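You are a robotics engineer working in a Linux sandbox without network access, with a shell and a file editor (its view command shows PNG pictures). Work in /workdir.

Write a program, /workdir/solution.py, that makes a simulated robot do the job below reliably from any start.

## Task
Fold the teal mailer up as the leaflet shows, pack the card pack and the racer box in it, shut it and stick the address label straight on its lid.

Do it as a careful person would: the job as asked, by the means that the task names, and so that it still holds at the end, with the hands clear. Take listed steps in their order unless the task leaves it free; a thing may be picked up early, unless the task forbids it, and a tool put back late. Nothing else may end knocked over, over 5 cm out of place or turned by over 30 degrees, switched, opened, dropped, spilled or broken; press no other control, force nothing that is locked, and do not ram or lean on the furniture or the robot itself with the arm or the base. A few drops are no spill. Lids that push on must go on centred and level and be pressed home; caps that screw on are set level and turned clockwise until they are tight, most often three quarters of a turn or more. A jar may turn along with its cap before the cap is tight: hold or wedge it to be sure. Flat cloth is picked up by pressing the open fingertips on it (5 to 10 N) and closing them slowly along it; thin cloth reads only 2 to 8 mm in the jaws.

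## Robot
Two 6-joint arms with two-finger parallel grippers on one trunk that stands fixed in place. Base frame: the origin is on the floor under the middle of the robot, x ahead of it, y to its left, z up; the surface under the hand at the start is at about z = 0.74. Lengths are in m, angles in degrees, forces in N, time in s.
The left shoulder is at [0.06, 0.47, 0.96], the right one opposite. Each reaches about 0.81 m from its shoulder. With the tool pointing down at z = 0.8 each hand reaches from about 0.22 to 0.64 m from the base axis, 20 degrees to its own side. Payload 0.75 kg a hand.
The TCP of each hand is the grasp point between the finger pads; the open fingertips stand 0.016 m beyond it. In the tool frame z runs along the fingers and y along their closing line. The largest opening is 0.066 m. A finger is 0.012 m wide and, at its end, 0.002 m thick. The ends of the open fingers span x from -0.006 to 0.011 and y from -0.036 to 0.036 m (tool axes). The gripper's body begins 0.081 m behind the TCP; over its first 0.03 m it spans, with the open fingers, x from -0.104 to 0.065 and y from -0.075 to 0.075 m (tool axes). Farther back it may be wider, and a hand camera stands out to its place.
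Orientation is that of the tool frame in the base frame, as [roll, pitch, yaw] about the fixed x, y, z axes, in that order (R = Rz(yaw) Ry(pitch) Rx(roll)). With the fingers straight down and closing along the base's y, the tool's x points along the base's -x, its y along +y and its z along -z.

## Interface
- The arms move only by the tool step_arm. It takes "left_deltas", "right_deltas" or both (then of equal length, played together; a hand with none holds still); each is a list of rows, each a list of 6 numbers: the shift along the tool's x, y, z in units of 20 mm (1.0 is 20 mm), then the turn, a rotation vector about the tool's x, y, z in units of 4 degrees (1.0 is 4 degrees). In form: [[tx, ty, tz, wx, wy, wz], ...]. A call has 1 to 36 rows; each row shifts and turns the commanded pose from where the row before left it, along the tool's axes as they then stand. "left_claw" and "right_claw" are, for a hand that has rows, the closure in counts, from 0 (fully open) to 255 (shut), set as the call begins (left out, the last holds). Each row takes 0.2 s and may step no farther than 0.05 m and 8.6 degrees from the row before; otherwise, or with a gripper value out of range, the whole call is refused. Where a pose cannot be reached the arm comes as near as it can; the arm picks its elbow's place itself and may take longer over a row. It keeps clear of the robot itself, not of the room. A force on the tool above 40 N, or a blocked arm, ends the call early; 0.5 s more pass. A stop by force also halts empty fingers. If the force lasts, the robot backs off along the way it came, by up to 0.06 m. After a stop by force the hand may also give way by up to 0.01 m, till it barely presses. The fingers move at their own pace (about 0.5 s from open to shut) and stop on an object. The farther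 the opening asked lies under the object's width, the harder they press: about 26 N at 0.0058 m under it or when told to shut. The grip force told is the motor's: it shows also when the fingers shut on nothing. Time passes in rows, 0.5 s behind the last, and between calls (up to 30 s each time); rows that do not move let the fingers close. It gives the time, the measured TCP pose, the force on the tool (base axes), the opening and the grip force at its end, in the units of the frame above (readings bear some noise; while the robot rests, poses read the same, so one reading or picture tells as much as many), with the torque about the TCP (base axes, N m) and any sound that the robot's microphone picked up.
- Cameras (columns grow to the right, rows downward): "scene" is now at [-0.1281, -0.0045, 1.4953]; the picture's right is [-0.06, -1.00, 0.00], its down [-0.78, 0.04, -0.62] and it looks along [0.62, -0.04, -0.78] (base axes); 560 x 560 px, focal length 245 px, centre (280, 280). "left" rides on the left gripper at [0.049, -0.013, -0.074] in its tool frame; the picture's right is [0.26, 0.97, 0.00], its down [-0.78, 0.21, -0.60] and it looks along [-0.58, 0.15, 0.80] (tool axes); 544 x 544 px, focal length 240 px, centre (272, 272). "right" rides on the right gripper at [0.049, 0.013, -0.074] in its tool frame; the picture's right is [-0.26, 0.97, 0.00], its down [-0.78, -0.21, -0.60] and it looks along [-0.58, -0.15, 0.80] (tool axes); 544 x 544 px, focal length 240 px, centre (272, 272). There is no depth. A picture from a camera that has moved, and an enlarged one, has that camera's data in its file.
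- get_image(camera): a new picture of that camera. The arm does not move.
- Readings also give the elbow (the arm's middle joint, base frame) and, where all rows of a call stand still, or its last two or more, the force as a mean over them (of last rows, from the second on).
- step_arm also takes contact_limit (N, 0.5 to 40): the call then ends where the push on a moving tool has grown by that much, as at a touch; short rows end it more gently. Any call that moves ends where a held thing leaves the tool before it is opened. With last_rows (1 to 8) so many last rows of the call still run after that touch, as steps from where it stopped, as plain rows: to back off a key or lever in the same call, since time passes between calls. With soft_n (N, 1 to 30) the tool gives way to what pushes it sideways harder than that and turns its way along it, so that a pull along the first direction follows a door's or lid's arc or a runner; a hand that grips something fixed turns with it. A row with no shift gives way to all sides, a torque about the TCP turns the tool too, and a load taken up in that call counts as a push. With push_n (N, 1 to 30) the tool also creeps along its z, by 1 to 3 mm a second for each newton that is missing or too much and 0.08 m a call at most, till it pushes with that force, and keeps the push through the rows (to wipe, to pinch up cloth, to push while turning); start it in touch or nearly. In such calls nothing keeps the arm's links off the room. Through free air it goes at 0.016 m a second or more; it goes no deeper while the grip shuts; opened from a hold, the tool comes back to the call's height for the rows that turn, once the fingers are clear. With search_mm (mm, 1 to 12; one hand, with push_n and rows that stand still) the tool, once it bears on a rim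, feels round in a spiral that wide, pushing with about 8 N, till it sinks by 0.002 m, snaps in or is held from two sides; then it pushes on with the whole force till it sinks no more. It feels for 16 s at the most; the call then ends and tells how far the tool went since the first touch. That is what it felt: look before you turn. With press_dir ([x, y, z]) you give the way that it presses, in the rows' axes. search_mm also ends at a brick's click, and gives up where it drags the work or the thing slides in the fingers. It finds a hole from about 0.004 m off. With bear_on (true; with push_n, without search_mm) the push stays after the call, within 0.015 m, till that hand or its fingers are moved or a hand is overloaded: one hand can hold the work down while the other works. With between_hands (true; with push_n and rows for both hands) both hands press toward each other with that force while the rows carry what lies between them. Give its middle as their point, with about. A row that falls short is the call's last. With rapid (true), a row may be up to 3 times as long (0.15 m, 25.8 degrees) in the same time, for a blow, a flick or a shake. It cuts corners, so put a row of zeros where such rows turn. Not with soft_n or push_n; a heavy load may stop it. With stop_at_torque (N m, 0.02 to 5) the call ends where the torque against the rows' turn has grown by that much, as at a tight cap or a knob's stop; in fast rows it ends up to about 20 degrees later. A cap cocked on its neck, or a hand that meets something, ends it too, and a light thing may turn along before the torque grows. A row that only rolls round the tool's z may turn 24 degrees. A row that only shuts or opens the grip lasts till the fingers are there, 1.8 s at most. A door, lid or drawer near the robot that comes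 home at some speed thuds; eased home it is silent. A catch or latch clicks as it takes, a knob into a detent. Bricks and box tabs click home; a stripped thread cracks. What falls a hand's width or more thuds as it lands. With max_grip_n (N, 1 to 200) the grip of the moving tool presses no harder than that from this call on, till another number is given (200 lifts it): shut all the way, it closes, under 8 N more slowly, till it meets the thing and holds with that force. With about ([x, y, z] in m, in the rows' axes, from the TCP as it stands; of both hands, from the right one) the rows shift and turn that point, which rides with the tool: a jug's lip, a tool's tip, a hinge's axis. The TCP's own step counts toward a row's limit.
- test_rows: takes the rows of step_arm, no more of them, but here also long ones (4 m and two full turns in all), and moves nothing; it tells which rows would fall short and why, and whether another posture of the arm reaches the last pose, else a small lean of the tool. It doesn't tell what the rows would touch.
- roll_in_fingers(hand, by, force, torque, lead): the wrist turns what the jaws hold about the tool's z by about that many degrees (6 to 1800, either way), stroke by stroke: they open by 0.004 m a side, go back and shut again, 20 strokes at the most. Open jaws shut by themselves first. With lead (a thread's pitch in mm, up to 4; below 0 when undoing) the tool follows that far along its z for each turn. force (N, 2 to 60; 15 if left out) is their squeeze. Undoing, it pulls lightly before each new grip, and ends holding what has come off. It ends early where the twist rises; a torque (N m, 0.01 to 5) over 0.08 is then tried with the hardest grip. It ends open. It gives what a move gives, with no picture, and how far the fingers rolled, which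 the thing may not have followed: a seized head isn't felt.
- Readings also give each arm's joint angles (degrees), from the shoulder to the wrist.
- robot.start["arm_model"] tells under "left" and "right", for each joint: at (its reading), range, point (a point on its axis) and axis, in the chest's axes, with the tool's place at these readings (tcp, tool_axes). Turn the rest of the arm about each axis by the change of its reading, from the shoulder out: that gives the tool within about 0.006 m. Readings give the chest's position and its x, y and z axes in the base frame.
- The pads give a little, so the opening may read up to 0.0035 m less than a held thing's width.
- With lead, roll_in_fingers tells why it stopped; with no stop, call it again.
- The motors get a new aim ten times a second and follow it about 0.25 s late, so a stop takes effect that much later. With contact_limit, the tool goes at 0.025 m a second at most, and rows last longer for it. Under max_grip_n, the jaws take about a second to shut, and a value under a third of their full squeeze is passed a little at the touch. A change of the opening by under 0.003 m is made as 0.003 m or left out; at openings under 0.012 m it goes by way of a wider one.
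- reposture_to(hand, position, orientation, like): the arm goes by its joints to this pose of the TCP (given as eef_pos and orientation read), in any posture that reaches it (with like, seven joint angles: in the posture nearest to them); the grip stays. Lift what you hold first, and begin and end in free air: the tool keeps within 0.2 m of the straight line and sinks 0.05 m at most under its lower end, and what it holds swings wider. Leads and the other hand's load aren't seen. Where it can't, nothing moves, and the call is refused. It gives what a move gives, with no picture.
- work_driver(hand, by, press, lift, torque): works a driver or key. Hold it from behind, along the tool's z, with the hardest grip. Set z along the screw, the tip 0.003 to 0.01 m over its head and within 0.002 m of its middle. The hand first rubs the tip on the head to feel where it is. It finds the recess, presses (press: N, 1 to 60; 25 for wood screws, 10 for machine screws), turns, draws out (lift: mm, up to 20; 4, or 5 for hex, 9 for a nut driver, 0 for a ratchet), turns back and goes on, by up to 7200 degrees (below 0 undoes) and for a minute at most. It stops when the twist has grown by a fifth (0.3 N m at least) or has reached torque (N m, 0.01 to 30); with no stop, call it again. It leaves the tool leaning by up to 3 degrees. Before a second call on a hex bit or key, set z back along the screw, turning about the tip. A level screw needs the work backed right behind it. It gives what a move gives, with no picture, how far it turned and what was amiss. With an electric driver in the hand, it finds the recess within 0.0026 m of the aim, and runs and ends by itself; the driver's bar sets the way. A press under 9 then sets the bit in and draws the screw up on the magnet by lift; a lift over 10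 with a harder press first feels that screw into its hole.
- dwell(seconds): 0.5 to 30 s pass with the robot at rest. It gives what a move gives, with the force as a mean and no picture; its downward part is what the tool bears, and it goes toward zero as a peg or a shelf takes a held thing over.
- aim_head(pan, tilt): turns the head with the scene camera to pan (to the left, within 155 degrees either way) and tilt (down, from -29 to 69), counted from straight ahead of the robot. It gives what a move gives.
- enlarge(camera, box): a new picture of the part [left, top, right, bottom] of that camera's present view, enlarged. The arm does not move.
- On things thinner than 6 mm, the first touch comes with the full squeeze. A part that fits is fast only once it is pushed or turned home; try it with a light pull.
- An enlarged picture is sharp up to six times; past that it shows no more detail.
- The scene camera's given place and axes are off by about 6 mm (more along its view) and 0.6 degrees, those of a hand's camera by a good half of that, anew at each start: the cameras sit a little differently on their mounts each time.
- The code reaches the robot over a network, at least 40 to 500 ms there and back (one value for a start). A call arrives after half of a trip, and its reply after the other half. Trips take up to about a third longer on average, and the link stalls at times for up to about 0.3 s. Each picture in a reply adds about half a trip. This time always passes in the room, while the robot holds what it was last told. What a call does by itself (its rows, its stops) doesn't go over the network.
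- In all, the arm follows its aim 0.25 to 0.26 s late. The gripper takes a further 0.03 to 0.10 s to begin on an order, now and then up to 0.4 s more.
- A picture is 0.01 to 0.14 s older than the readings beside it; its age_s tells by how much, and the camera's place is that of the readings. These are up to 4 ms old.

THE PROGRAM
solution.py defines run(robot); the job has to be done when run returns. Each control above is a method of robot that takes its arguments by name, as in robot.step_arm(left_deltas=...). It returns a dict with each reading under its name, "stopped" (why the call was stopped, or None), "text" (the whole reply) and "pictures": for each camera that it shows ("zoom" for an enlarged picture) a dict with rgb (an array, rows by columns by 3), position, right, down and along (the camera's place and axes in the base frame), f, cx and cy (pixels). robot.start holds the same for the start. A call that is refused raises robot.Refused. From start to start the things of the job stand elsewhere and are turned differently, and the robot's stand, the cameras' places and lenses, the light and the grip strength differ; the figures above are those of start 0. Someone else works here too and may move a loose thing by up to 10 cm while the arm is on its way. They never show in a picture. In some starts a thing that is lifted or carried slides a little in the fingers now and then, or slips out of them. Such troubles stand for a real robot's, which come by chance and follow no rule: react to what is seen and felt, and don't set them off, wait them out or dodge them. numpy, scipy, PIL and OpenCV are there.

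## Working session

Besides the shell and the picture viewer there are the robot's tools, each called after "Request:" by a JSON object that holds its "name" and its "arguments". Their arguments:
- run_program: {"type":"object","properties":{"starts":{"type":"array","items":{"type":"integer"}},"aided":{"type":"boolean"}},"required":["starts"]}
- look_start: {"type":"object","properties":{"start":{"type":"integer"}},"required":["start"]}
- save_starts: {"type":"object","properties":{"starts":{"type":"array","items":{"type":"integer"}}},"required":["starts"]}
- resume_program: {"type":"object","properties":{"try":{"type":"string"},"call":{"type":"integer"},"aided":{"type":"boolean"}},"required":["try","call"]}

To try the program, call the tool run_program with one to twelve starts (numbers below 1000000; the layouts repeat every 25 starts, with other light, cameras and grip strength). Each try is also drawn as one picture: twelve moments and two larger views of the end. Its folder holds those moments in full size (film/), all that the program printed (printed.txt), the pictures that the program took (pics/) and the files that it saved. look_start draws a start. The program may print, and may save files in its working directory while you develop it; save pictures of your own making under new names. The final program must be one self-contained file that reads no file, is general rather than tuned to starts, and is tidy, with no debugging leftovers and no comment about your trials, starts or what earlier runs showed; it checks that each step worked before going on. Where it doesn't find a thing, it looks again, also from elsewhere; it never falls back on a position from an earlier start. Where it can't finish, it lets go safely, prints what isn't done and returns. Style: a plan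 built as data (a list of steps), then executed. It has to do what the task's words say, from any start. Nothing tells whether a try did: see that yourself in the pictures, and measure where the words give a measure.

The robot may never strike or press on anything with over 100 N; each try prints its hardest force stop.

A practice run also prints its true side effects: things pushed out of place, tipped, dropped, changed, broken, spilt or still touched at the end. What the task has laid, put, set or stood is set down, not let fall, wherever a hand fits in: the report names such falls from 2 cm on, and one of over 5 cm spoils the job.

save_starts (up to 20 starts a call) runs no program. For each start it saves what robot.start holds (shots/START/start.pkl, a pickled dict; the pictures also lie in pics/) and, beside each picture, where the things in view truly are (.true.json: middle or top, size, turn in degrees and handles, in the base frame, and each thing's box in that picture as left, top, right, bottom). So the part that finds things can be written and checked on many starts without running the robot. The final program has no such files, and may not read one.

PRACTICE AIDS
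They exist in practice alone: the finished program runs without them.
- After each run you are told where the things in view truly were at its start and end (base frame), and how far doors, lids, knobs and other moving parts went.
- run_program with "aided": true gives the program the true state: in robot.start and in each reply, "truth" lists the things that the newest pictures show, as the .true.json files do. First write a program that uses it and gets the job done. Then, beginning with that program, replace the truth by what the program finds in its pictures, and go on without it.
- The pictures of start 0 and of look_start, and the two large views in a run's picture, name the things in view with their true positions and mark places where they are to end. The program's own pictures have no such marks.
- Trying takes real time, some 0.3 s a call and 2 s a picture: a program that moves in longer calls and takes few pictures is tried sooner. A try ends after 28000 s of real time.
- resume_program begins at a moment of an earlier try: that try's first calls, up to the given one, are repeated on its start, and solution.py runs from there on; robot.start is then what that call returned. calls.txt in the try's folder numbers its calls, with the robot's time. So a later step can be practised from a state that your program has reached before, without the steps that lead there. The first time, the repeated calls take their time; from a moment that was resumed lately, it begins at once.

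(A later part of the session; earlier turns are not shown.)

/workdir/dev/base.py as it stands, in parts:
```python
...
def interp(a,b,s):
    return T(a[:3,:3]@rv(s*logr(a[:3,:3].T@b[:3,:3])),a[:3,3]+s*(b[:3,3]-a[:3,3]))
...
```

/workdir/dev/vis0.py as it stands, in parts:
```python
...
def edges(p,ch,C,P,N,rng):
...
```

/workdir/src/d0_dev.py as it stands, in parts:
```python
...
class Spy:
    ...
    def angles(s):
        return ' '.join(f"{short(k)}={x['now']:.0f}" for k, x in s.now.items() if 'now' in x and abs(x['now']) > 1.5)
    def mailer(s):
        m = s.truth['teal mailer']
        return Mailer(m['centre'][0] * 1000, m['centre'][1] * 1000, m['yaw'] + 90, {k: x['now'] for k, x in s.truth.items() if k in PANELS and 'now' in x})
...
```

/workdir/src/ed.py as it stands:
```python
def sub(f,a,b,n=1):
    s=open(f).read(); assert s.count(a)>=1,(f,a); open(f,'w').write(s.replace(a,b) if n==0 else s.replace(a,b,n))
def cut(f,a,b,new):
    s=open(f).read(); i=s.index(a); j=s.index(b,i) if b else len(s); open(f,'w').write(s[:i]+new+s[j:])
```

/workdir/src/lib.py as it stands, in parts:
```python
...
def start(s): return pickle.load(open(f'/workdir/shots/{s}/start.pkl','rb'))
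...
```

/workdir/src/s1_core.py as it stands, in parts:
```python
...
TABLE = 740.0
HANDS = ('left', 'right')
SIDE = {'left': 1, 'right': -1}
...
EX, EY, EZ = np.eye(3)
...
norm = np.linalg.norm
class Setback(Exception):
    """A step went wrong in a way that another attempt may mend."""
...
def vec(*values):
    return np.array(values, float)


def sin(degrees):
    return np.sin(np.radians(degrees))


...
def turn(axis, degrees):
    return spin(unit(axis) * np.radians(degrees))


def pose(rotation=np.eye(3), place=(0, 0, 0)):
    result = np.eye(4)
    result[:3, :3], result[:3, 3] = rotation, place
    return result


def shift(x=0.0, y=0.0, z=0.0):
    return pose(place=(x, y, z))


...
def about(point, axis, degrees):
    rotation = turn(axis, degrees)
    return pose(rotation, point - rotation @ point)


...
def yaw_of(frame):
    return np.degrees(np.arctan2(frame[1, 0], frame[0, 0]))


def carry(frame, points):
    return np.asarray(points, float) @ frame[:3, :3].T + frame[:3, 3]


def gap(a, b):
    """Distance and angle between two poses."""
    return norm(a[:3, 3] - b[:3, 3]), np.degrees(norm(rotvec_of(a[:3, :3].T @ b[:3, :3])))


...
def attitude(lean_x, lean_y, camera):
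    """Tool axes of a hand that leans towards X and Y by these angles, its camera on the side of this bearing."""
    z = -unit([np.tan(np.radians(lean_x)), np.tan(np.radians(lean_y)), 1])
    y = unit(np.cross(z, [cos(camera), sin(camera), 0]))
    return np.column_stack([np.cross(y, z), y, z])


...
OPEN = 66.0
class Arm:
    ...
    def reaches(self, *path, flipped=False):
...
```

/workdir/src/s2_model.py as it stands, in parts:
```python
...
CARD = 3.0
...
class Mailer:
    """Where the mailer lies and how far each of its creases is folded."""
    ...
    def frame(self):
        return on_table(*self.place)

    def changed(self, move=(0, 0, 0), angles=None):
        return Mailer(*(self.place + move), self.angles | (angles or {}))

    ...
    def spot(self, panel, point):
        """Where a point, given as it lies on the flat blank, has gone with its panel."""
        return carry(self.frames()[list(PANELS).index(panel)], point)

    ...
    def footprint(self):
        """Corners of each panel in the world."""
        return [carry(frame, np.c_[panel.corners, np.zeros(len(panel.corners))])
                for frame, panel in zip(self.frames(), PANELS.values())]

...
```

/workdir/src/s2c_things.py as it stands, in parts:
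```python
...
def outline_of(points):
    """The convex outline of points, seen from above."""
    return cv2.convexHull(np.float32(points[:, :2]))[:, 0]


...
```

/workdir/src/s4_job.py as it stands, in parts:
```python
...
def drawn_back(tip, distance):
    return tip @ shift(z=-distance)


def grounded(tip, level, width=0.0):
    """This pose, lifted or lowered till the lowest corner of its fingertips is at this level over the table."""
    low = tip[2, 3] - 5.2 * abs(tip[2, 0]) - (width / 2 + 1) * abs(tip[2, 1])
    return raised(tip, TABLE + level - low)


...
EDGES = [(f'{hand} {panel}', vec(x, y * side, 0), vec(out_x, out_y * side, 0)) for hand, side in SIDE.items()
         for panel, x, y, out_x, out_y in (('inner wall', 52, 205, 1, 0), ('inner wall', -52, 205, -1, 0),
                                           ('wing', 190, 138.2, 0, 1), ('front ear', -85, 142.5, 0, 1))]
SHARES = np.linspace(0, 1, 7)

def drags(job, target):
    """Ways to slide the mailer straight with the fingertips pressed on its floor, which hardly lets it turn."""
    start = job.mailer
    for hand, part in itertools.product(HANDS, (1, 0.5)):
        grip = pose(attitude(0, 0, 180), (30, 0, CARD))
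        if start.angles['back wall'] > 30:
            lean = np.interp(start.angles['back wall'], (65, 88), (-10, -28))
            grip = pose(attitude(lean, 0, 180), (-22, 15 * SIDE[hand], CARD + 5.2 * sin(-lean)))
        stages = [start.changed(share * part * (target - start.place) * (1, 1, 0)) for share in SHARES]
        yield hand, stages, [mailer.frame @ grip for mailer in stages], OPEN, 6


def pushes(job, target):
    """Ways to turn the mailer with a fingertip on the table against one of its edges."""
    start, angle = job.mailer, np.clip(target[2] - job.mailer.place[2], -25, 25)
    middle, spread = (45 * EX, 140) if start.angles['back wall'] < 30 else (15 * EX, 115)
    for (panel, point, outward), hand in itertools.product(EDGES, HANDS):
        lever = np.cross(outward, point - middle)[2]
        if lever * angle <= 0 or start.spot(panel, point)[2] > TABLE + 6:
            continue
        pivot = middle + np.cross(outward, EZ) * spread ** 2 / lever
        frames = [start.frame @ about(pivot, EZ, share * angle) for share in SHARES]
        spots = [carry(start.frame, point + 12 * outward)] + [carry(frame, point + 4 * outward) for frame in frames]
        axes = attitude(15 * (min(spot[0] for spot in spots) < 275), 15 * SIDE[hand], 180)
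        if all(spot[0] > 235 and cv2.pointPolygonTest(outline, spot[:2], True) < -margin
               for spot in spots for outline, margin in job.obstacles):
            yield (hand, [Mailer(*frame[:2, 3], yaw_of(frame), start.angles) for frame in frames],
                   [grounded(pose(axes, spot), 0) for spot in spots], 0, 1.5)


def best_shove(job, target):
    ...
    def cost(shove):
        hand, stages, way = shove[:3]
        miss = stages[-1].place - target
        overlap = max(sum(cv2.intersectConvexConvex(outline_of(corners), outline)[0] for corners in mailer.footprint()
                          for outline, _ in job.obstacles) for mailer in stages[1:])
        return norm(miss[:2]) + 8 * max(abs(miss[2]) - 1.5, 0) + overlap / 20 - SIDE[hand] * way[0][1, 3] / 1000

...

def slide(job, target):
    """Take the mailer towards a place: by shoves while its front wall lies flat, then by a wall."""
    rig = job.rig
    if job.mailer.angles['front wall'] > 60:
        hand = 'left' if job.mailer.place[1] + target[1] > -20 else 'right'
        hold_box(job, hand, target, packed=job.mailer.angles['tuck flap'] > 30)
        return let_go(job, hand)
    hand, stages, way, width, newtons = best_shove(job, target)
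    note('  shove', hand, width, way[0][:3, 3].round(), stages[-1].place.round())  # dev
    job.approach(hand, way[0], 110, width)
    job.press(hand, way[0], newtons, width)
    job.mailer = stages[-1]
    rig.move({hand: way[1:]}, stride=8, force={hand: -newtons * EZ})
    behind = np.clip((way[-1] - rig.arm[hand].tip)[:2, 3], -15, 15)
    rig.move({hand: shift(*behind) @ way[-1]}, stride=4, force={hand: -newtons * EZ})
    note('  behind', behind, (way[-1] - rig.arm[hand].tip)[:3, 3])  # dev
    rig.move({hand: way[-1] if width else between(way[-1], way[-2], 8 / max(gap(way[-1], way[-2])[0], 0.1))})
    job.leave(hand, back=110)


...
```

```bash
cd /workdir/src; cat s5_plan.py d0_dev.py mk.py l5.py ed.py; cat dp.py
```

```text
# ---------------------------------------------------------------- getting ready

def find_blank(job):
    """Park the hands, find the flat mailer and learn from it how the head's camera really sits."""
    rig = job.rig
    job.park(*HANDS)
    rig.call('aim_head', pan=GAZES[-1][0], tilt=GAZES[-1][1])
    blank = job.elsewhere(lambda: find_flat(rig.picture('scene')))
    picture = rig.close_up(carry(blank.frame, (80, 0, 0)), 620)
    blank = refine(blank, [picture], [], (20, 12, 7, 4))
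    if fit_camera(blank, picture, (6, 4, 3)) is None:
        raise Setback('the flat mailer is not seen well')
    rig.correct_head(picture.camera)
    job.mailer = blank


def measure_arm(job, hand):
    try:
        calibrate_arm(job.rig, hand, job.mailer)
    finally:
        job.park(hand)
        picture = job.rig.close_up(carry(job.mailer.frame, (80, 0, 0)), 700)
        before, job.mailer = job.mailer, refine(climb(rove(job.mailer, [picture]), [picture]), [picture], [])
    if gap(before.frame, job.mailer.frame)[0] > 2:
        raise Moved('the mailer has been moved')
    job.finished.add(f'{hand} arm')


def survey(job):
    """Measure from the arms' own origin from now on, and choose where on the table each part of the work is done."""
    rig, middle = job.rig, job.mailer.frame[:3, 3]
    drift = np.mean([middle - carry(arm.base, middle) for arm in rig.arm.values()], 0)[:2]
    for arm in rig.arm.values():
        arm.base, arm.goal = shift(*drift) @ arm.base, shift(*drift) @ arm.goal
    rig.correct_head(shift(*drift) @ rig.view.camera)
    job.mailer = job.mailer.changed((*drift, 0))
    see_label(job)
    job.obstacles = [(outline_of(feeder_corners(job.label)), 50), (job.elsewhere(lambda: find_board(rig.picture('scene'))), 20)]
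    feeder, board = job.obstacles[0][0][:, 1].max(), job.obstacles[1][0][:, 1].min()
    flat = max(min(0, board - 245), min(feeder + 245, (feeder + board) / 2))
    left = min(flat, max(board - 265, feeder + 245, -100))
    job.places = {'back ear': vec(297, flat, -flat / 9), 'back wall': vec(395, flat, 0), 'front wall': vec(415, flat, -12),
                  'left side': vec(385, left, 0), 'right side': vec(380, np.clip(feeder + 395, flat, 140), 0),
                  'packing': vec(392, np.clip(board - 240, -10, 20), 0), 'lid': vec(392, 20, 0)}
    note('survey', drift, feeder, board, [int(p[1]) for p in job.places.values()])  # dev


# ---------------------------------------------------------------- the plan

class Step:
    """One item of the plan.

    done(job, attempts) tells whether it holds, and act(job, attempts) tries to bring that about once the steps that
    it needs hold. folds gives the angles at which it should leave creases, or None if the mailer is not to be looked at.
    """

    def __init__(self, name, act, done, folds=(), needs=(), tries=4):
        self.name, self.act, self.done, self.needs, self.tries = name, act, done, needs, tries
        self.folds = None if folds is None else dict(folds)


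def doing(action, *arguments):
    return lambda job, attempts: action(job, *arguments)


def noted(mark):
    return lambda job, attempts: mark in job.finished


def folded(least, *creases):
    return lambda job, attempts: all(job.mailer.angles[name] >= least - 2 * attempts for name in creases)


def placed(work):
    def done(job, attempts):
        miss = job.mailer.place - job.places[work]
        slack = max(1, attempts / 3)
        return norm(miss[:2]) < 9 * slack and abs(miss[2]) < 3.5 * slack

    return Step(f'slide the mailer into place for the {work}', lambda job, attempts: slide(job, job.places[work]), done, tries=12)


def handle(end, place):
    ear = f'left {end} ear'
    return Step(f'raise the {ear} as a handle', doing(raise_handle, end),
                lambda job, attempts: job.mailer.angles[ear] > 30 or job.mailer.angles[f'{end} wall'] > 30,
                {ear: 55}, [place], 6)


def wall(end, angle, seconds, rest, least, needs):
    return Step(f'fold the {end} wall', lambda job, attempts: crease_wall(job, end, min(angle + 3 * attempts, 164), seconds),
                folded(least, f'{end} wall'), {f'{end} wall': rest, f'left {end} ear': 3}, needs)


def side(hand, place):
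    ears = [f'{hand} {end} ear' for end in END]
    tuck_in = Step(f'fold the {hand} ears in', doing(fold_ears, hand), folded(74, *ears), dict.fromkeys(ears, 86), [place])
    roll = Step(f'roll the {hand} side wall over the ears', doing(fold_side, hand), folded(82, f'{hand} outer wall'),
                dict.fromkeys(['front wall', 'back wall', *ears, *(f'{hand} {part}' for part in SIDE_PARTS)], 90),
                [tuck_in, place])
    return Step(f'lock the tabs of the {hand} side wall', doing(lock_side, hand),
                lambda job, attempts: roll.done(job, 0) and (f'{hand} tabs' in job.finished or attempts >= 3),
                needs=[roll, place])


def build_plan():
    far, askew, front = placed('back ear'), placed('front wall'), placed('lid')
    wings = [Step(f'fold the {hand} wing of the lid', doing(fold_wing, hand), folded(82, f'{hand} wing'),
                  {f'{hand} wing': 88}, [front]) for hand in HANDS]
    tuck = Step('fold the tuck flap', doing(crease_tuck, 116, 1), folded(42, 'tuck flap'), {'tuck flap': 60}, [front])
    shut = Step('shut the lid', doing(shut_lid), folded(85, 'lid'), {'lid': 90, 'tuck flap': 90}, [tuck, *wings, front])
    take = Step('take the label off its feeder', doing(take_label), lambda job, attempts: job.grasp is not None, None)
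    return [
        Step('find the flat mailer', doing(find_blank), lambda job, attempts: job.mailer is not None, None),
        *(Step(f'measure the {hand} arm', doing(measure_arm, hand), noted(f'{hand} arm'), None) for hand in HANDS),
        Step('find the board and the feeder', doing(survey), lambda job, attempts: bool(job.places)),
        wall('back', 130, 3, 60, 40, [handle('back', far), far]),
        wall('back', 158, 10, 91, 85, [placed('back wall')]),
        wall('front', 158, 10, 91, 85, [handle('front', askew), askew]),
        *(side(hand, placed(f'{hand} side')) for hand in HANDS),
        *(Step(f'pack the {name}', doing(pack, name), partial(is_packed, name=name), needs=[placed('packing')], tries=6)
          for name in BERTHS),
        shut,
        Step('lay the label on the lid', doing(lay_label), lambda job, attempts: label_on_lid(job) is not None, needs=[shut, take]),
        Step('press the label down', doing(press_label), noted('label')),
    ]


def achieve(job, step):
    """Work at a step till it holds. An attempt that is given up because a thing was moved counts for little."""
    attempts = 0.0
    while not step.done(job, int(attempts)):
        if attempts >= step.tries:
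            raise Stuck(f'could not {step.name}')
        for need in step.needs:
            achieve(job, need)
        job.begin(step, attempts)  # dev
        folds = step.folds
        try:
            step.act(job, int(attempts))
            attempts += 1
        except Setback as setback:
            print(f'{step.name}: {setback}')
            note('SETBACK', setback)  # dev
            job.recover()
            attempts += 0.25 if isinstance(setback, Moved) else 1
        if folds is not None:
            job.look(folds)


def run(robot):
    job, plan = Job(robot), build_plan()
    for index, step in enumerate(plan):
        try:
            achieve(job, step)
        except (Setback, Stuck) as trouble:
            job.recover()
            print(f'Stopped: {trouble}. Not done:', '; '.join(step.name for step in plan[index:]))
            return
    print('The mailer is folded, packed, shut and labelled.')


# ---- dev layer
import pickle, os, time
np.set_printoptions(precision=2, suppress=True, linewidth=220)
LOG = open('log.txt', 'w') if not os.environ.get('OFFLINE') else None
def note(*a): print(*a, file=LOG, flush=True)
def short(n): return ''.join(x[0] for x in n.split())
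class Spy:
    def __init__(s, robot, n=0):
        s._r = robot; s.start = robot.start; s.Refused = robot.Refused; s.n = n; s.truth = {}; s.now = {}; s.fresh = set(); s.eat(robot.start); s.last = robot.start
    def eat(s, r):
        if r.get('truth'):
            s.now = {x['name'].replace('teal mailer ', '').replace('lid wing', 'wing'): x for x in r['truth']}
            for k, x in s.now.items():
                if k in s.truth and k not in PANELS and 'centre' in x and 'centre' in s.truth[k]:
                    d = (vec(*x['centre']) - s.truth[k]['centre']) * 1000
                    if norm(d) > 15 and k != LABEL: note('   jump', s.n, k, d.round(), round(x.get('yaw', 0) - s.truth[k].get('yaw', 0)), 'tilt', x.get('tilt'))
            s.truth.update(s.now); s.fresh |= set(s.now)
    def __getattr__(s, k):
        f = getattr(s._r, k)
        def g(**a):
            s.n += 1; r = f(**a); s.eat(r); s.last = r if 'clock' in r and 'left_eef_pos' in r else s.last
            if r.get('stopped'): note('STOP', s.n, r['stopped'][:110])
            for kk, v in r.items():
                if not ('times; it has' in kk or kk.startswith(('left_', 'right_', 'chest', 'head', 'left joints', 'right joints', 'stopped')) or kk in ('text', 'clock', 'truth', 'pictures', 'arm_model', 'stops so far', 'taken')): note('NOTE', s.n, kk, ':', v)
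            return r
        return g
    def angles(s):
        return ' '.join(f"{short(k)}={x['now']:.0f}" for k, x in s.now.items() if 'now' in x and abs(x['now']) > 1.5)
    def mailer(s):
        m = s.truth['teal mailer']
        return Mailer(m['centre'][0] * 1000, m['centre'][1] * 1000, m['yaw'] + 90, {k: x['now'] for k, x in s.truth.items() if k in PANELS and 'now' in x})
def true_things(t):
    out = {}
    for n, extra in (('card pack', 90), ('racer box', 0), (LABEL, 90)):
        if n in t: x = t[n]; out[n] = Block(on_table(x['centre'][0] * 1000, x['centre'][1] * 1000, x['yaw'] + extra, x['centre'][2] * 1000 - SIZES[n][2] / 2 - TABLE), SIZES[n])
    return out
KINDS = (Arm, Rig, Mailer, Job, Block, Picture)
def plain(o):
    if isinstance(o, Picture): return ('@', 'Picture', dict(camera=o.camera, focal=o.focal, centre=o.centre, rgb=[0] * len(o.rgb)))
    if isinstance(o, KINDS): return ('@', type(o).__name__, plain({k: v for k, v in o.__dict__.items() if k != 'robot'}))
    if isinstance(o, dict): return {k: plain(v) for k, v in o.items()}
    return o
def full(o):
    if isinstance(o, tuple) and len(o) == 3 and isinstance(o[0], str) and o[0] == '@':
        x = object.__new__(globals()[o[1]]); x.__dict__.update(full(o[2])); return x
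    if isinstance(o, dict): return {k: full(v) for k, v in o.items()}
    return o
def save(job):
    r = job.rig.robot; pickle.dump((plain(job), r.n, r.truth), open(f'ck_{r.n}.pkl', 'wb'))
def restore(blob, robot):
    j, n, truth = pickle.loads(blob); job = full(j); job.rig.robot = None
    if robot is not None:
        job.rig.robot = Spy(robot, n); job.rig.robot.truth = truth | job.rig.robot.truth
    return job
def guarded(f):
    def run(robot):
        try: f(restore(CK, robot) if CK else Job(Spy(robot)))
        except Exception:
            import traceback; note("\n".join(l[:170] for l in traceback.format_exc().splitlines() if "^^" not in l and "~~" not in l)[-900:])
    return run
SNAP = [False]; UNTIL = [99]; T0 = time.time()
def _snap(job, h, X=None, span=220):
    job.rig.close_up(job.rig.arm[h].tip[:3, 3] if X is None else X, span); R = job.rig.robot
    if X is None and LABEL in R.now: L = R.now[LABEL]; note('  snap', R.n, *[L.get(k) for k in ('centre', 'yaw', 'tilt')], job.rig.arm[h].tip[:3, 3].round(), job.rig.arm[h].force.round())
def _say(job, h='right', panel='floor', outward=EZ):
    R = job.rig.robot; a = job.rig.arm[h]
    if SNAP[0]:
        job.snap(h, carry(job.mailer.frame, (0, 0, 60)), 420); m = R.mailer(); t = a.tip; t = t @ shift(0, np.sign(t[:3, 1] @ outward) * a.width / 2, 0)
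        note('  say', R.n, f"{R.angles()} at {(m.place).round()} tip {carry(inv(m.frames()[list(PANELS).index(panel)]),t[:3,3]).round(1)} F {a.force.round()} w {a.width:.1f}")
def _begin(job, step, attempts):
    R = job.rig.robot; save(job); note(f'== {R.n} t{R.last.get("clock"):.0f} r{time.time()-T0:.0f} {step.name} #{attempts}')
def _seen(job, pictures, m):
    R = job.rig.robot
    pickle.dump(dict(cams=[p.camera for p in pictures], job=plain(job), seen=m and plain(m), truth=R.truth), open(f'look_{R.n}.pkl', 'wb'))
    if m is None: return
    t = R.mailer() if 'teal mailer' in R.truth else m
    note('look', R.n, m.place.round(), (m.place - t.place).round(), ' '.join(f"{short(k)}={v:.0f}" + (f"/{t.angles[k]:.0f}" if k in R.fresh and abs(v - t.angles[k]) > 2.5 else '' if k in R.fresh else '?') for k, v in m.angles.items() if (abs(v) > 4 or abs(t.angles[k]) > 4) and (v != 90 or k in R.fresh and abs(t.angles[k] - 90) > 5)))
    R.fresh = set()
def _seen_thing(job, name, b, *more):
    R = job.rig.robot; t = true_things(R.truth).get(name, b); drift = (job.mailer.place - R.mailer().place) if 'teal mailer' in R.truth else vec(0, 0, 0)
    note('  thing', R.n, name[:5], b.frame[:3, 3].round(), round(yaw_of(b.frame)), 'err', ((b.frame - t.frame)[:3, 3] - (*drift[:2], 0)).round(1), round(wrap(yaw_of(b.frame) - yaw_of(t.frame) - drift[2], 180), 1), *[np.round(x, 2) for x in more])
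Job.say, Job.snap, Job.begin, Job.seen, Job.seen_thing = _say, _snap, _begin, _seen, _seen_thing
@guarded
def run(job):
    plan = build_plan()
    for job.index in range(getattr(job, 'index', 0), min(len(plan), UNTIL[0])):
        try: achieve(job, plan[job.index])
        except (Setback, Stuck) as trouble:
            note('GAVE UP', trouble); job.recover(); return
    save(job); note('DONE', job.rig.robot.n, job.rig.robot.last.get('clock'), round(time.time() - T0))
#!/usr/bin/env python3
# mk.py [extra code or file] [run call]  -> solution.py
import sys,glob,base64,pickle,py_compile,os
os.chdir('/workdir/src')
s=''.join(open(f).read() for f in sorted(glob.glob('s[0-9]*.py')))+open('d0_dev.py').read()
if len(sys.argv)>2:
    d=sorted(glob.glob(f'/workdir/runs/{sys.argv[2]}*'))[0]; b=open(f'{d}/ck_{sys.argv[3]}.pkl','rb').read()
    s+=f"import base64\nCK=base64.b64decode({base64.b64encode(b)!r})\n"; print('resume',os.path.basename(d),'call',pickle.loads(b)[1])
else: s+="CK=None\n"
x=sys.argv[1] if len(sys.argv)>1 else ''
open('/workdir/solution.py','w').write(s+(open(x).read() if x.endswith('.py') else x+'\n')); py_compile.compile('/workdir/solution.py',doraise=True); print('built')
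exec(open('dp.py').read().split("if __name__")[0])
old=best_shove
def best_shove(job,t):
    r=old(job,t); cl=min(cdist(v,job.rig.extra[k]) for m in r[1][1:] for v in mailer_parts(m).values() for k in ('board','feeder'))
    print(f"{r[0][0]}{'D' if r[3] else 'P'}{r[1][-1].place.round().astype(int)}{'' if cl>3 else '!'+str(round(cl))}".replace('  ',' '),end=' '); return r
RANGE=(0,3)
for s in eval(sys.argv[1]): go(s)
def sub(f,a,b,n=1):
    s=open(f).read(); assert s.count(a)>=1,(f,a); open(f,'w').write(s.replace(a,b) if n==0 else s.replace(a,b,n))
def cut(f,a,b,new):
    s=open(f).read(); i=s.index(a); j=s.index(b,i) if b else len(s); open(f,'w').write(s[:i]+new+s[j:])
# dry run of the whole plan over layouts
exec(open("/workdir/src/lib.py").read())
import sys,io,contextlib
note=lambda *a:None
def go(s,thr=8):
    m=true_mailer(s); F,B,I=layout(s); T=true_things(things(s))
    j=Job.__new__(Job); j.mailer=m; j.rig=DryRig(j,thr); j.rig.clicks=0; j.goods={}; j.grasp=None; j.clicks=dict.fromkeys(HANDS,2); j.finished=set(); j.label=T[LABEL]
    for k in ('say','snap','check','seen_thing'): setattr(j,k,lambda *a,**k:None)
    j.find=lambda n:T[n]; j.rig.picture=j.rig.close_up=lambda *a:None
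    j.rig.extra={'feeder':F,'board':B,'card':I[0],'racer':I[1]}; j.rig.only=('feeder','board','card','racer','platform','r.','IK','jump')
    feeder,board=F[:,1].max(),B[:,1].min()
    src=open('s5_plan.py').read(); a=src.index('    flat = max('); exec('if 1:\n'+src[a:src.index("    note('survey'")],dict(globals(),job=j,feeder=feeder,board=board))
    j.obstacles=[(outline_of(F),50),(outline_of(B),20)]
    j.rig.allows=lambda *a:True
    g=globals(); g['Stencil']=lambda *a,**k:None; g['fit_block']=lambda b,*a:(b,1); g['see_label']=lambda j:None
    out=[]; did=set()
    def ach(st):
        if id(st) in did or not st.name.startswith(('pack','lay','press','lock')) and st.done(j,0): return
        for n in st.needs: ach(n)
        if not st.name.startswith('slide'): did.add(id(st))
        only=j.rig.only
        if st.name.startswith('pack'):
            n=st.name[9:]; j.rig.extra.pop(n.split()[0]); j.rig.only=only+('-lw','-lid','-tf','-bw','-low'); j.rig.held=SIZES[n][1]
        j.rig.worst={}
        try:
            st.act(j,0); n=1
            while st.name.startswith('slide') and not st.done(j,n) and n<12: st.act(j,0); n+=1
            if n>1: out.append(f'{n}x')
        except Setback as e: out.append(f'{st.name[:22]}!{str(e)[4:]}'); [j.rig.anchor(h,park_pose(h)) for h in HANDS]
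        j.rig.only=only; j.rig.held=None
        if j.rig.worst: out.append(st.name[:22]+': '+' '.join(f'{k}={v}' for k,v in j.rig.worst.items()))
        j.mailer=j.mailer.changed(angles=(st.folds or {})|({'right back ear':-25} if 'back wall' in st.name else {'right front ear':-19} if 'front wall' in st.name else {}))
    for st in build_plan()[4:][slice(*RANGE)]: ach(st)
    print(s,[round(j.places[k][1]) for k in ('back wall','left side','right side','packing')],' | '.join(out),flush=True)
def move(s,goals,stride=25.0,width=None,force=None,free=False,rest=1,**o):
    goals={h:g if isinstance(g,list) else [g] for h,g in goals.items()}
    ways=s.in_step({h:s.arm[h].goal for h in goals},goals,30,10); out=s.worst
    for h,w in (width or {}).items(): s.arm[h].width=w
    for i in range(1,len(next(iter(ways.values())))):
        for h in ways:
            a=s.arm[h]; q=a.joints_for(ways[h][i],a.q); j=np.degrees(np.abs(q-a.q).max()); a.q=q; a.goal=ways[h][i]
            mg=np.degrees(np.minimum(q-a.limits[:,0],a.limits[:,1]-q))
            if mg.min()<3: out[f'{h[0]}.IK{mg.argmin()}']=min(out.get(f'{h[0]}.IK{mg.argmin()}',99),round(mg.min()))
            if j>45: out[f'{h[0]}.jump']=round(j)
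            H=hand_parts(a.goal,a.width,h); P={'platform':PLATFORM,**s.extra}
            if getattr(s,'held',None): P|={n:v for n,v in mailer_parts(s.job.mailer).items() if n in('left wing','lid','tuck flap','back wall','left outer wall')}
            for k,v in H.items():
                for n,p in P.items():
                    d=cdist(v,p)
                    if d<s.thr and not (k=='cube' and n in('lid','tuck flap') and d>3) and not (k[0]=='f' and (n=='board' and s.held or n=='feeder' and h=='right' and a.goal[2,3]<835 and d>0.3)): key=f'{h[0]}.{k}-{short(n)}'; out[key]=min(out.get(key,99),round(d))
DryRig.move=move; DryRig.held=None
def _grip(s,h,w,**k): s.arm[h].width=s.held if s.held and w==0 else w
DryRig.grip=_grip; DryRig.insist=lambda s,h,p,*a:p
Arm.tip=property(lambda a:a.goal if hasattr(a,'goal') else a.true_tool(a.q)@TIP)
label_on_lid=lambda j:shift(1,0,67.5)
RANGE=(None,)
if __name__=='__main__':
    for s in eval(sys.argv[1]): go(s)
```

```bash
cd /workdir/src; export OMP_NUM_THREADS=1; python3 - <<'E'
from ed import *
sub('s4_job.py',"axes = attitude(15 * (min(spot[0] for spot in spots) < 275), 15 * SIDE[hand], 180)","axes = attitude(15 * (min(spot[0] for spot in spots) < 275), 5 * SIDE[hand], 180)")
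sub('s4_job.py',"overlap / 20","overlap / 4")
E
(python3 l5.py "range(0,13)" > /tmp/a.txt 2>&1 & python3 l5.py "range(13,25)" > /tmp/b.txt 2>&1; wait); cat /tmp/a.txt /tmp/b.txt | cut -c1-330
```

```text
rP[244  1  4] lD[297 -35  4] rD[395 -35  4] rP[391 -34  0] lP[404 -32 -12] rD[415 -35 -12] 0 [-35, -55, 41, -10] 2x | 2x | 2x
rP[340 -52 10] rP[337 -18  0] rD[297  0  0] lD[395  0  0] lP[409  2 -12] 1 [0, -12, 25, 13] 3x
lD[297 -33 -3] rP[297 -22  4] rD[297 -33  4] rD[395 -33  4] rP[391 -32  0] lP[405 -30 -12] rD[415 -33 -12] 2 [-33, -53, 88, -10] 3x | 2x | 2x
lP[231 19 -7] lD[297  0 -7] rP[298 11  0] lD[297  0  0] lD[395  0  0] lP[409  2 -12] 3 [0, 0, 106, 20] 4x
rD[297 -39  7] rD[395 -39  7] rP[387 -38  0] lP[401 -36 -12] rD[415 -39 -12] 4 [-39, -49, 101, -10] 2x | 2x
rP[302 -21  8] rP[289 -16  0] rD[297  0  0] lD[395  0  0] lP[409  2 -12] 5 [0, 0, 73, 20] 3x
rP[ 300 -102  26] rP[265 -96  7] rD[297 -60  7] rD[395 -60  7] rP[387 -59  0] lP[401 -57 -12] rD[415 -60 -12] 6 [-60, -80, -50, -10] 3x | 2x | 2x
lP[339 46  0] lD[297  0  0] lD[395  0  0] lP[409  2 -12] 7 [0, 0, 133, 20] 2x
rD[297 -51 16]!0 lP[300 -67  6] rD[297 -51  6] rD[395 -51  6] rP[389 -50  0] lP[402 -48 -12] rD[415 -51 -12] 8 [-51, -71, 3, -10] 3x | 2x | 2x
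lP[319 -51  4] rD[297 -34  4] rD[395 -34  4] rP[391 -33  0] lP[404 -32 -12] rD[415 -34 -12] 9 [-34, -54, 48, -10] 2x | 2x | 2x
rP[324 -77  8] rD[297 -73  8] rD[395 -73  8] rP[386 -72  0] rD[395 -73  0] lP[409 -72 -12] 10 [-73, -93, 16, -10] 2x | 3x
rP[318 84  0]!0 lD[297  0  0] lD[395  0  0] lP[409  2 -12] 11 [0, -14, 122, 11] 2x
rD[ 297 -100  8] rD[ 395 -100  8] rP[386 -99  0] rD[ 395 -100  0] lP[409 -99 -12] 12 [-100, -100, 44, -10] 3x | fold the front wall: l.cube-board=6
lD[297 -1  0] rD[395 -1  0] lP[409  1 -12] 13 [-1, -21, 109, 4] fold the front wall: l.cube-board=6
lP[298 -60 12] rP[285 -56  5] rD[297 -43  5] rD[395 -43  5] rP[390 -42  0] lP[403 -40 -12] rD[415 -43 -12] 14 [-43, -63, 40, -10] 3x | 2x | 2x
rD[297 -46 -24] lP[253 -57  1] rD[297 -46  1] rP[297 -39  5] rD[395 -46  5] rP[389 -45  0] lP[403 -43 -12] rD[415 -46 -12] 15 [-46, -66, 46, -10] 4x | 2x | 2x
rD[297 -45 -46] rP[319 -13 -21] rD[297 -45 -21] lP[253 -58  4] rD[297 -45  4] rD[395 -45  4] rP[390 -44  0] lP[404 -43 -12] rD[415 -45 -12] 16 [-45, -65, 62, -10] 5x | 2x | 2x
lD[297  0 -1] lD[395  0 -1] lP[408  1 -12] 17 [0, 0, 121, 20] 
rP[248 -8  6] rD[297 -32  6] rD[395 -32  6] rP[388 -31  0] lP[402 -29 -12] rD[415 -32 -12] 18 [-32, -52, 39, -10] 2x | 2x | 2x | fold the front wall: l.cube-board=8
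rD[338 -83 -60]!0 rD[318 -80 -60]!0 rD[307 -79 -60]!0 rD[302 -79 -60]!0 rD[300 -78 -60]!0 rD[298 -78 -60]!0 rD[298 -78 -60]!0 rD[297 -78 -60]!0 rD[297 -78 -60]!0 rD[297 -78 -60]!0 rD[297 -78 -60]!0 rD[297 -78 -60]!0 rD[297 -78 -60]!0 rD[297 -78 -60]!0 rD[297 -78 -60]!0 rD[297 -78 -60]!0 rD[297 -78 -60]!0 rD[297 -78 -60]!0 rD[297
lP[254 87  0] lD[297  0  0] lD[395  0  0] lP[409  2 -12] 20 [0, 0, 140, 20] 2x
lP[287 -60  6] rD[297 -57  6] rD[395 -57  6] rP[388 -55  0] lP[402 -54 -12] rD[415 -57 -12] 21 [-57, -77, 24, -10] 2x | 2x | 2x
rD[297 -39 -49]!0 rP[320 -7 -24] lP[276 -18  1] rD[297 -39  1] rD[395 -39  1] lP[410 -37 -12] 22 [-39, -49, 101, -10] 4x
lP[370 37  0] lD[297  0  0] lD[395  0  0] lP[409  2 -12] 23 [0, 0, 114, 20] 2x
rP[323 -49  5] rD[297 -42  5] rD[395 -42  5] rP[390 -41  0] lP[403 -39 -12] rD[415 -42 -12] 24 [-42, -62, 74, -10] 2x | slide the mailer into : r.rail-feeder=6 | 2x | 2x
```

```bash
cd /workdir/src; export OMP_NUM_THREADS=1; python3 - <<'E'
from ed import *
cut('s4_job.py','def drags(job, target):','def slide(job, target):','''def drags(start, target):
    """Ways to slide the mailer straight with the fingertips pressed on its floor, which hardly lets it turn."""
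    detours = [(target - start.place) * part for part in (1, 0.5)]
    if abs(target[2] - start.place[2]) > 12:
        detours += [vec(x, y, 0) for x in (-40, 0, 40) for y in (-45, 45, 80)]
    for hand, detour in itertools.product(HANDS, detours):
        grip = pose(attitude(0, 0, 180), (30, 0, CARD))
        if start.angles['back wall'] > 30:
            lean = np.interp(start.angles['back wall'], (65, 88), (-10, -28))
            grip = pose(attitude(lean, 0, 180), (-22, 15 * SIDE[hand], CARD + 5.2 * sin(-lean)))
        stages = [start.changed(share * detour * (1, 1, 0)) for share in SHARES]
        yield hand, stages, [mailer.frame @ grip for mailer in stages], OPEN, 6


def pushes(start, target, obstacles):
    """Ways to turn the mailer with a fingertip on the table against one of its edges."""
    angle = np.clip(target[2] - start.place[2], -25, 25)
    middle, spread = (45 * EX, 140) if start.angles['back wall'] < 30 else (15 * EX, 115)
    for (panel, point, outward), hand in itertools.product(EDGES, HANDS):
        lever = np.cross(outward, point - middle)[2]
        if lever * angle <= 0 or start.spot(panel, point)[2] > TABLE + 6:
            continue
        pivot = middle + np.cross(outward, EZ) * spread ** 2 / lever
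        frames = [start.frame @ about(pivot, EZ, share * angle) for share in SHARES]
        spots = [carry(start.frame, point + 12 * outward)] + [carry(frame, point + 4 * outward) for frame in frames]
        axes = attitude(15 * (min(spot[0] for spot in spots) < 275), 5 * SIDE[hand], 180)
        if all(235 < spot[0] < 600 and cv2.pointPolygonTest(outline, spot[:2], True) < -margin
               for spot in spots for outline, margin in obstacles):
            yield (hand, [Mailer(*frame[:2, 3], yaw_of(frame), start.angles) for frame in frames],
                   [grounded(pose(axes, spot), 0) for spot in spots], 0, 1.5)


def best_shove(job, target):
    """The drag or push within reach that brings the mailer nearest to a place without running it into something."""
    def cost(shove, then_push=True):
        hand, stages, way, width = shove[:4]
        miss = stages[-1].place - target
        left = norm(miss[:2]) + 8 * max(abs(miss[2]) - 1.5, 0)
        if width and then_push and abs(miss[2]) > 12:
            left = min([left, *(130 + cost(push, False) for push in pushes(stages[-1], target, job.obstacles))])
        overlap = max(sum(cv2.intersectConvexConvex(outline_of(corners), outline)[0] for corners in mailer.footprint()
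                          for outline, _ in job.obstacles) for mailer in stages[2::2])
        return left + overlap / 4 - SIDE[hand] * way[0][1, 3] / 1000 + 100 * (gap(way[0], way[-1])[0] < 6)

    for shove in sorted([*drags(job.mailer, target), *pushes(job.mailer, target, job.obstacles)], key=cost):
        hand, _, way = shove[:3]
        if job.rig.arm[hand].reaches(drawn_back(way[0], 110), *way, shift(15, -15 * SIDE[hand]) @ way[-1]):
            return shove
    raise Setback('the mailer is out of reach')


''')
E
time (python3 l5.py "range(0,13)" > /tmp/a.txt 2>&1 & python3 l5.py "range(13,25)" > /tmp/b.txt 2>&1; wait); cat /tmp/a.txt /tmp/b.txt | cut -c1-300 | sed -E 's/ +/ /g'
```

```text
rP[244 1 4] lD[297 -35 4] rD[395 -35 4] rP[391 -34 0] lP[404 -32 -12] rD[415 -35 -12] 0 [-35, -55, 41, -10] 2x | 2x | 2x
rP[340 -52 10] rP[337 -18 0] rD[297 0 0] lD[395 0 0] lP[409 2 -12] 1 [0, -12, 25, 13] 3x
lD[297 -33 -3] rP[297 -22 4] rD[297 -33 4] rD[395 -33 4] rP[391 -32 0] lP[405 -30 -12] rD[415 -33 -12] 2 [-33, -53, 88, -10] 3x | 2x | 2x
lP[231 19 -7] lD[297 0 -7] rP[298 11 0] lD[297 0 0] lD[395 0 0] lP[409 2 -12] 3 [0, 0, 106, 20] 4x
rD[297 -39 7] rD[395 -39 7] rP[387 -38 0] lP[401 -36 -12] rD[415 -39 -12] 4 [-39, -49, 101, -10] 2x | 2x
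rP[302 -21 8] rP[289 -16 0] rD[297 0 0] lD[395 0 0] lP[409 2 -12] 5 [0, 0, 73, 20] 3x
rP[ 300 -102 26] rP[265 -96 7] rD[297 -60 7] rD[395 -60 7] rP[387 -59 0] lP[401 -57 -12] rD[415 -60 -12] 6 [-60, -80, -50, -10] 3x | 2x | 2x
lP[339 46 0] lD[297 0 0] lD[395 0 0] lP[409 2 -12] 7 [0, 0, 133, 20] 2x
rD[297 -51 16]!0 lP[300 -67 6] rD[297 -51 6] rD[395 -51 6] rP[389 -50 0] lP[402 -48 -12] rD[415 -51 -12] 8 [-51, -71, 3, -10] 3x | 2x | 2x
lP[319 -51 4] rD[297 -34 4] rD[395 -34 4] rP[391 -33 0] lP[404 -32 -12] rD[415 -34 -12] 9 [-34, -54, 48, -10] 2x | 2x | 2x
rP[324 -77 8] rD[297 -73 8] rD[395 -73 8] rP[386 -72 0] rD[395 -73 0] lP[409 -72 -12] 10 [-73, -93, 16, -10] 2x | 3x
rP[318 84 0]!0 lD[297 0 0] lD[395 0 0] lP[409 2 -12] 11 [0, -14, 122, 11] 2x
rD[ 297 -100 8] rD[ 395 -100 8] rP[386 -99 0] rD[ 395 -100 0] lP[409 -99 -12] 12 [-100, -100, 44, -10] 3x | fold the front wall: l.cube-board=6
lD[297 -1 0] rD[395 -1 0] lP[409 1 -12] 13 [-1, -21, 109, 4] fold the front wall: l.cube-board=6
lP[298 -60 12] rP[285 -56 5] rD[297 -43 5] rD[395 -43 5] rP[390 -42 0] lP[403 -40 -12] rD[415 -43 -12] 14 [-43, -63, 40, -10] 3x | 2x | 2x
rD[349 -25 -24] lP[305 -36 1]!0 lP[298 -39 5] rD[395 -46 5] rP[389 -45 0] lP[403 -43 -12] rD[415 -46 -12] 15 [-46, -66, 46, -10] 3x | 2x | 2x
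rD[362 -36 -46] lP[ 315 -107 -21] rP[321 -68 4] rD[297 -45 4] rD[395 -45 4] rP[390 -44 0] lP[404 -43 -12] rD[415 -45 -12] 16 [-45, -65, 62, -10] 4x | 2x | 2x
lD[297 0 -1] lD[395 0 -1] lP[408 1 -12] 17 [0, 0, 121, 20] 
rP[248 -8 6] rD[297 -32 6] rD[395 -32 6] rP[388 -31 0] lP[402 -29 -12] rD[415 -32 -12] 18 [-32, -52, 39, -10] 2x | 2x | 2x | fold the front wall: l.cube-board=8
rD[340 -7 -60] lP[278 -64 -35] lP[232 -66 -10]!0 rP[232 -37 9]!0 rD[297 -78 9]!0 rD[395 -78 9] rP[385 -77 0] rD[395 -78 0] lP[409 -76 -12] 19 [-78, -79, 71, -10] 5x | 3x | fold the front wall: l.rail-card=6 l.cube-board=5
lP[254 87 0] lD[297 0 0] lD[395 0 0] lP[409 2 -12] 20 [0, 0, 140, 20] 2x
lP[287 -60 6] rD[297 -57 6] rD[395 -57 6] rP[388 -55 0] lP[402 -54 -12] rD[415 -57 -12] 21 [-57, -77, 24, -10] 2x | 2x | 2x
rD[344 24 -49]!2 lP[294 -44 -24] lP[249 -55 1] rD[297 -39 1] rD[395 -39 1] lP[410 -37 -12] 22 [-39, -49, 101, -10] 4x
lP[370 37 0] lD[297 0 0] lD[395 0 0] lP[409 2 -12] 23 [0, 0, 114, 20] 2x
rP[323 -49 5] rD[297 -42 5] rD[395 -42 5] rP[390 -41 0] lP[403 -39 -12] rD[415 -42 -12] 24 [-42, -62, 74, -10] 2x | slide the mailer into : r.rail-feeder=6 | 2x | 2x
real	0m22.686s
user	0m44.354s
sys	0m0.320s
```

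```bash
cd /workdir/src; python3 mk.py "SNAP[0]=True"
```

```text
built
```

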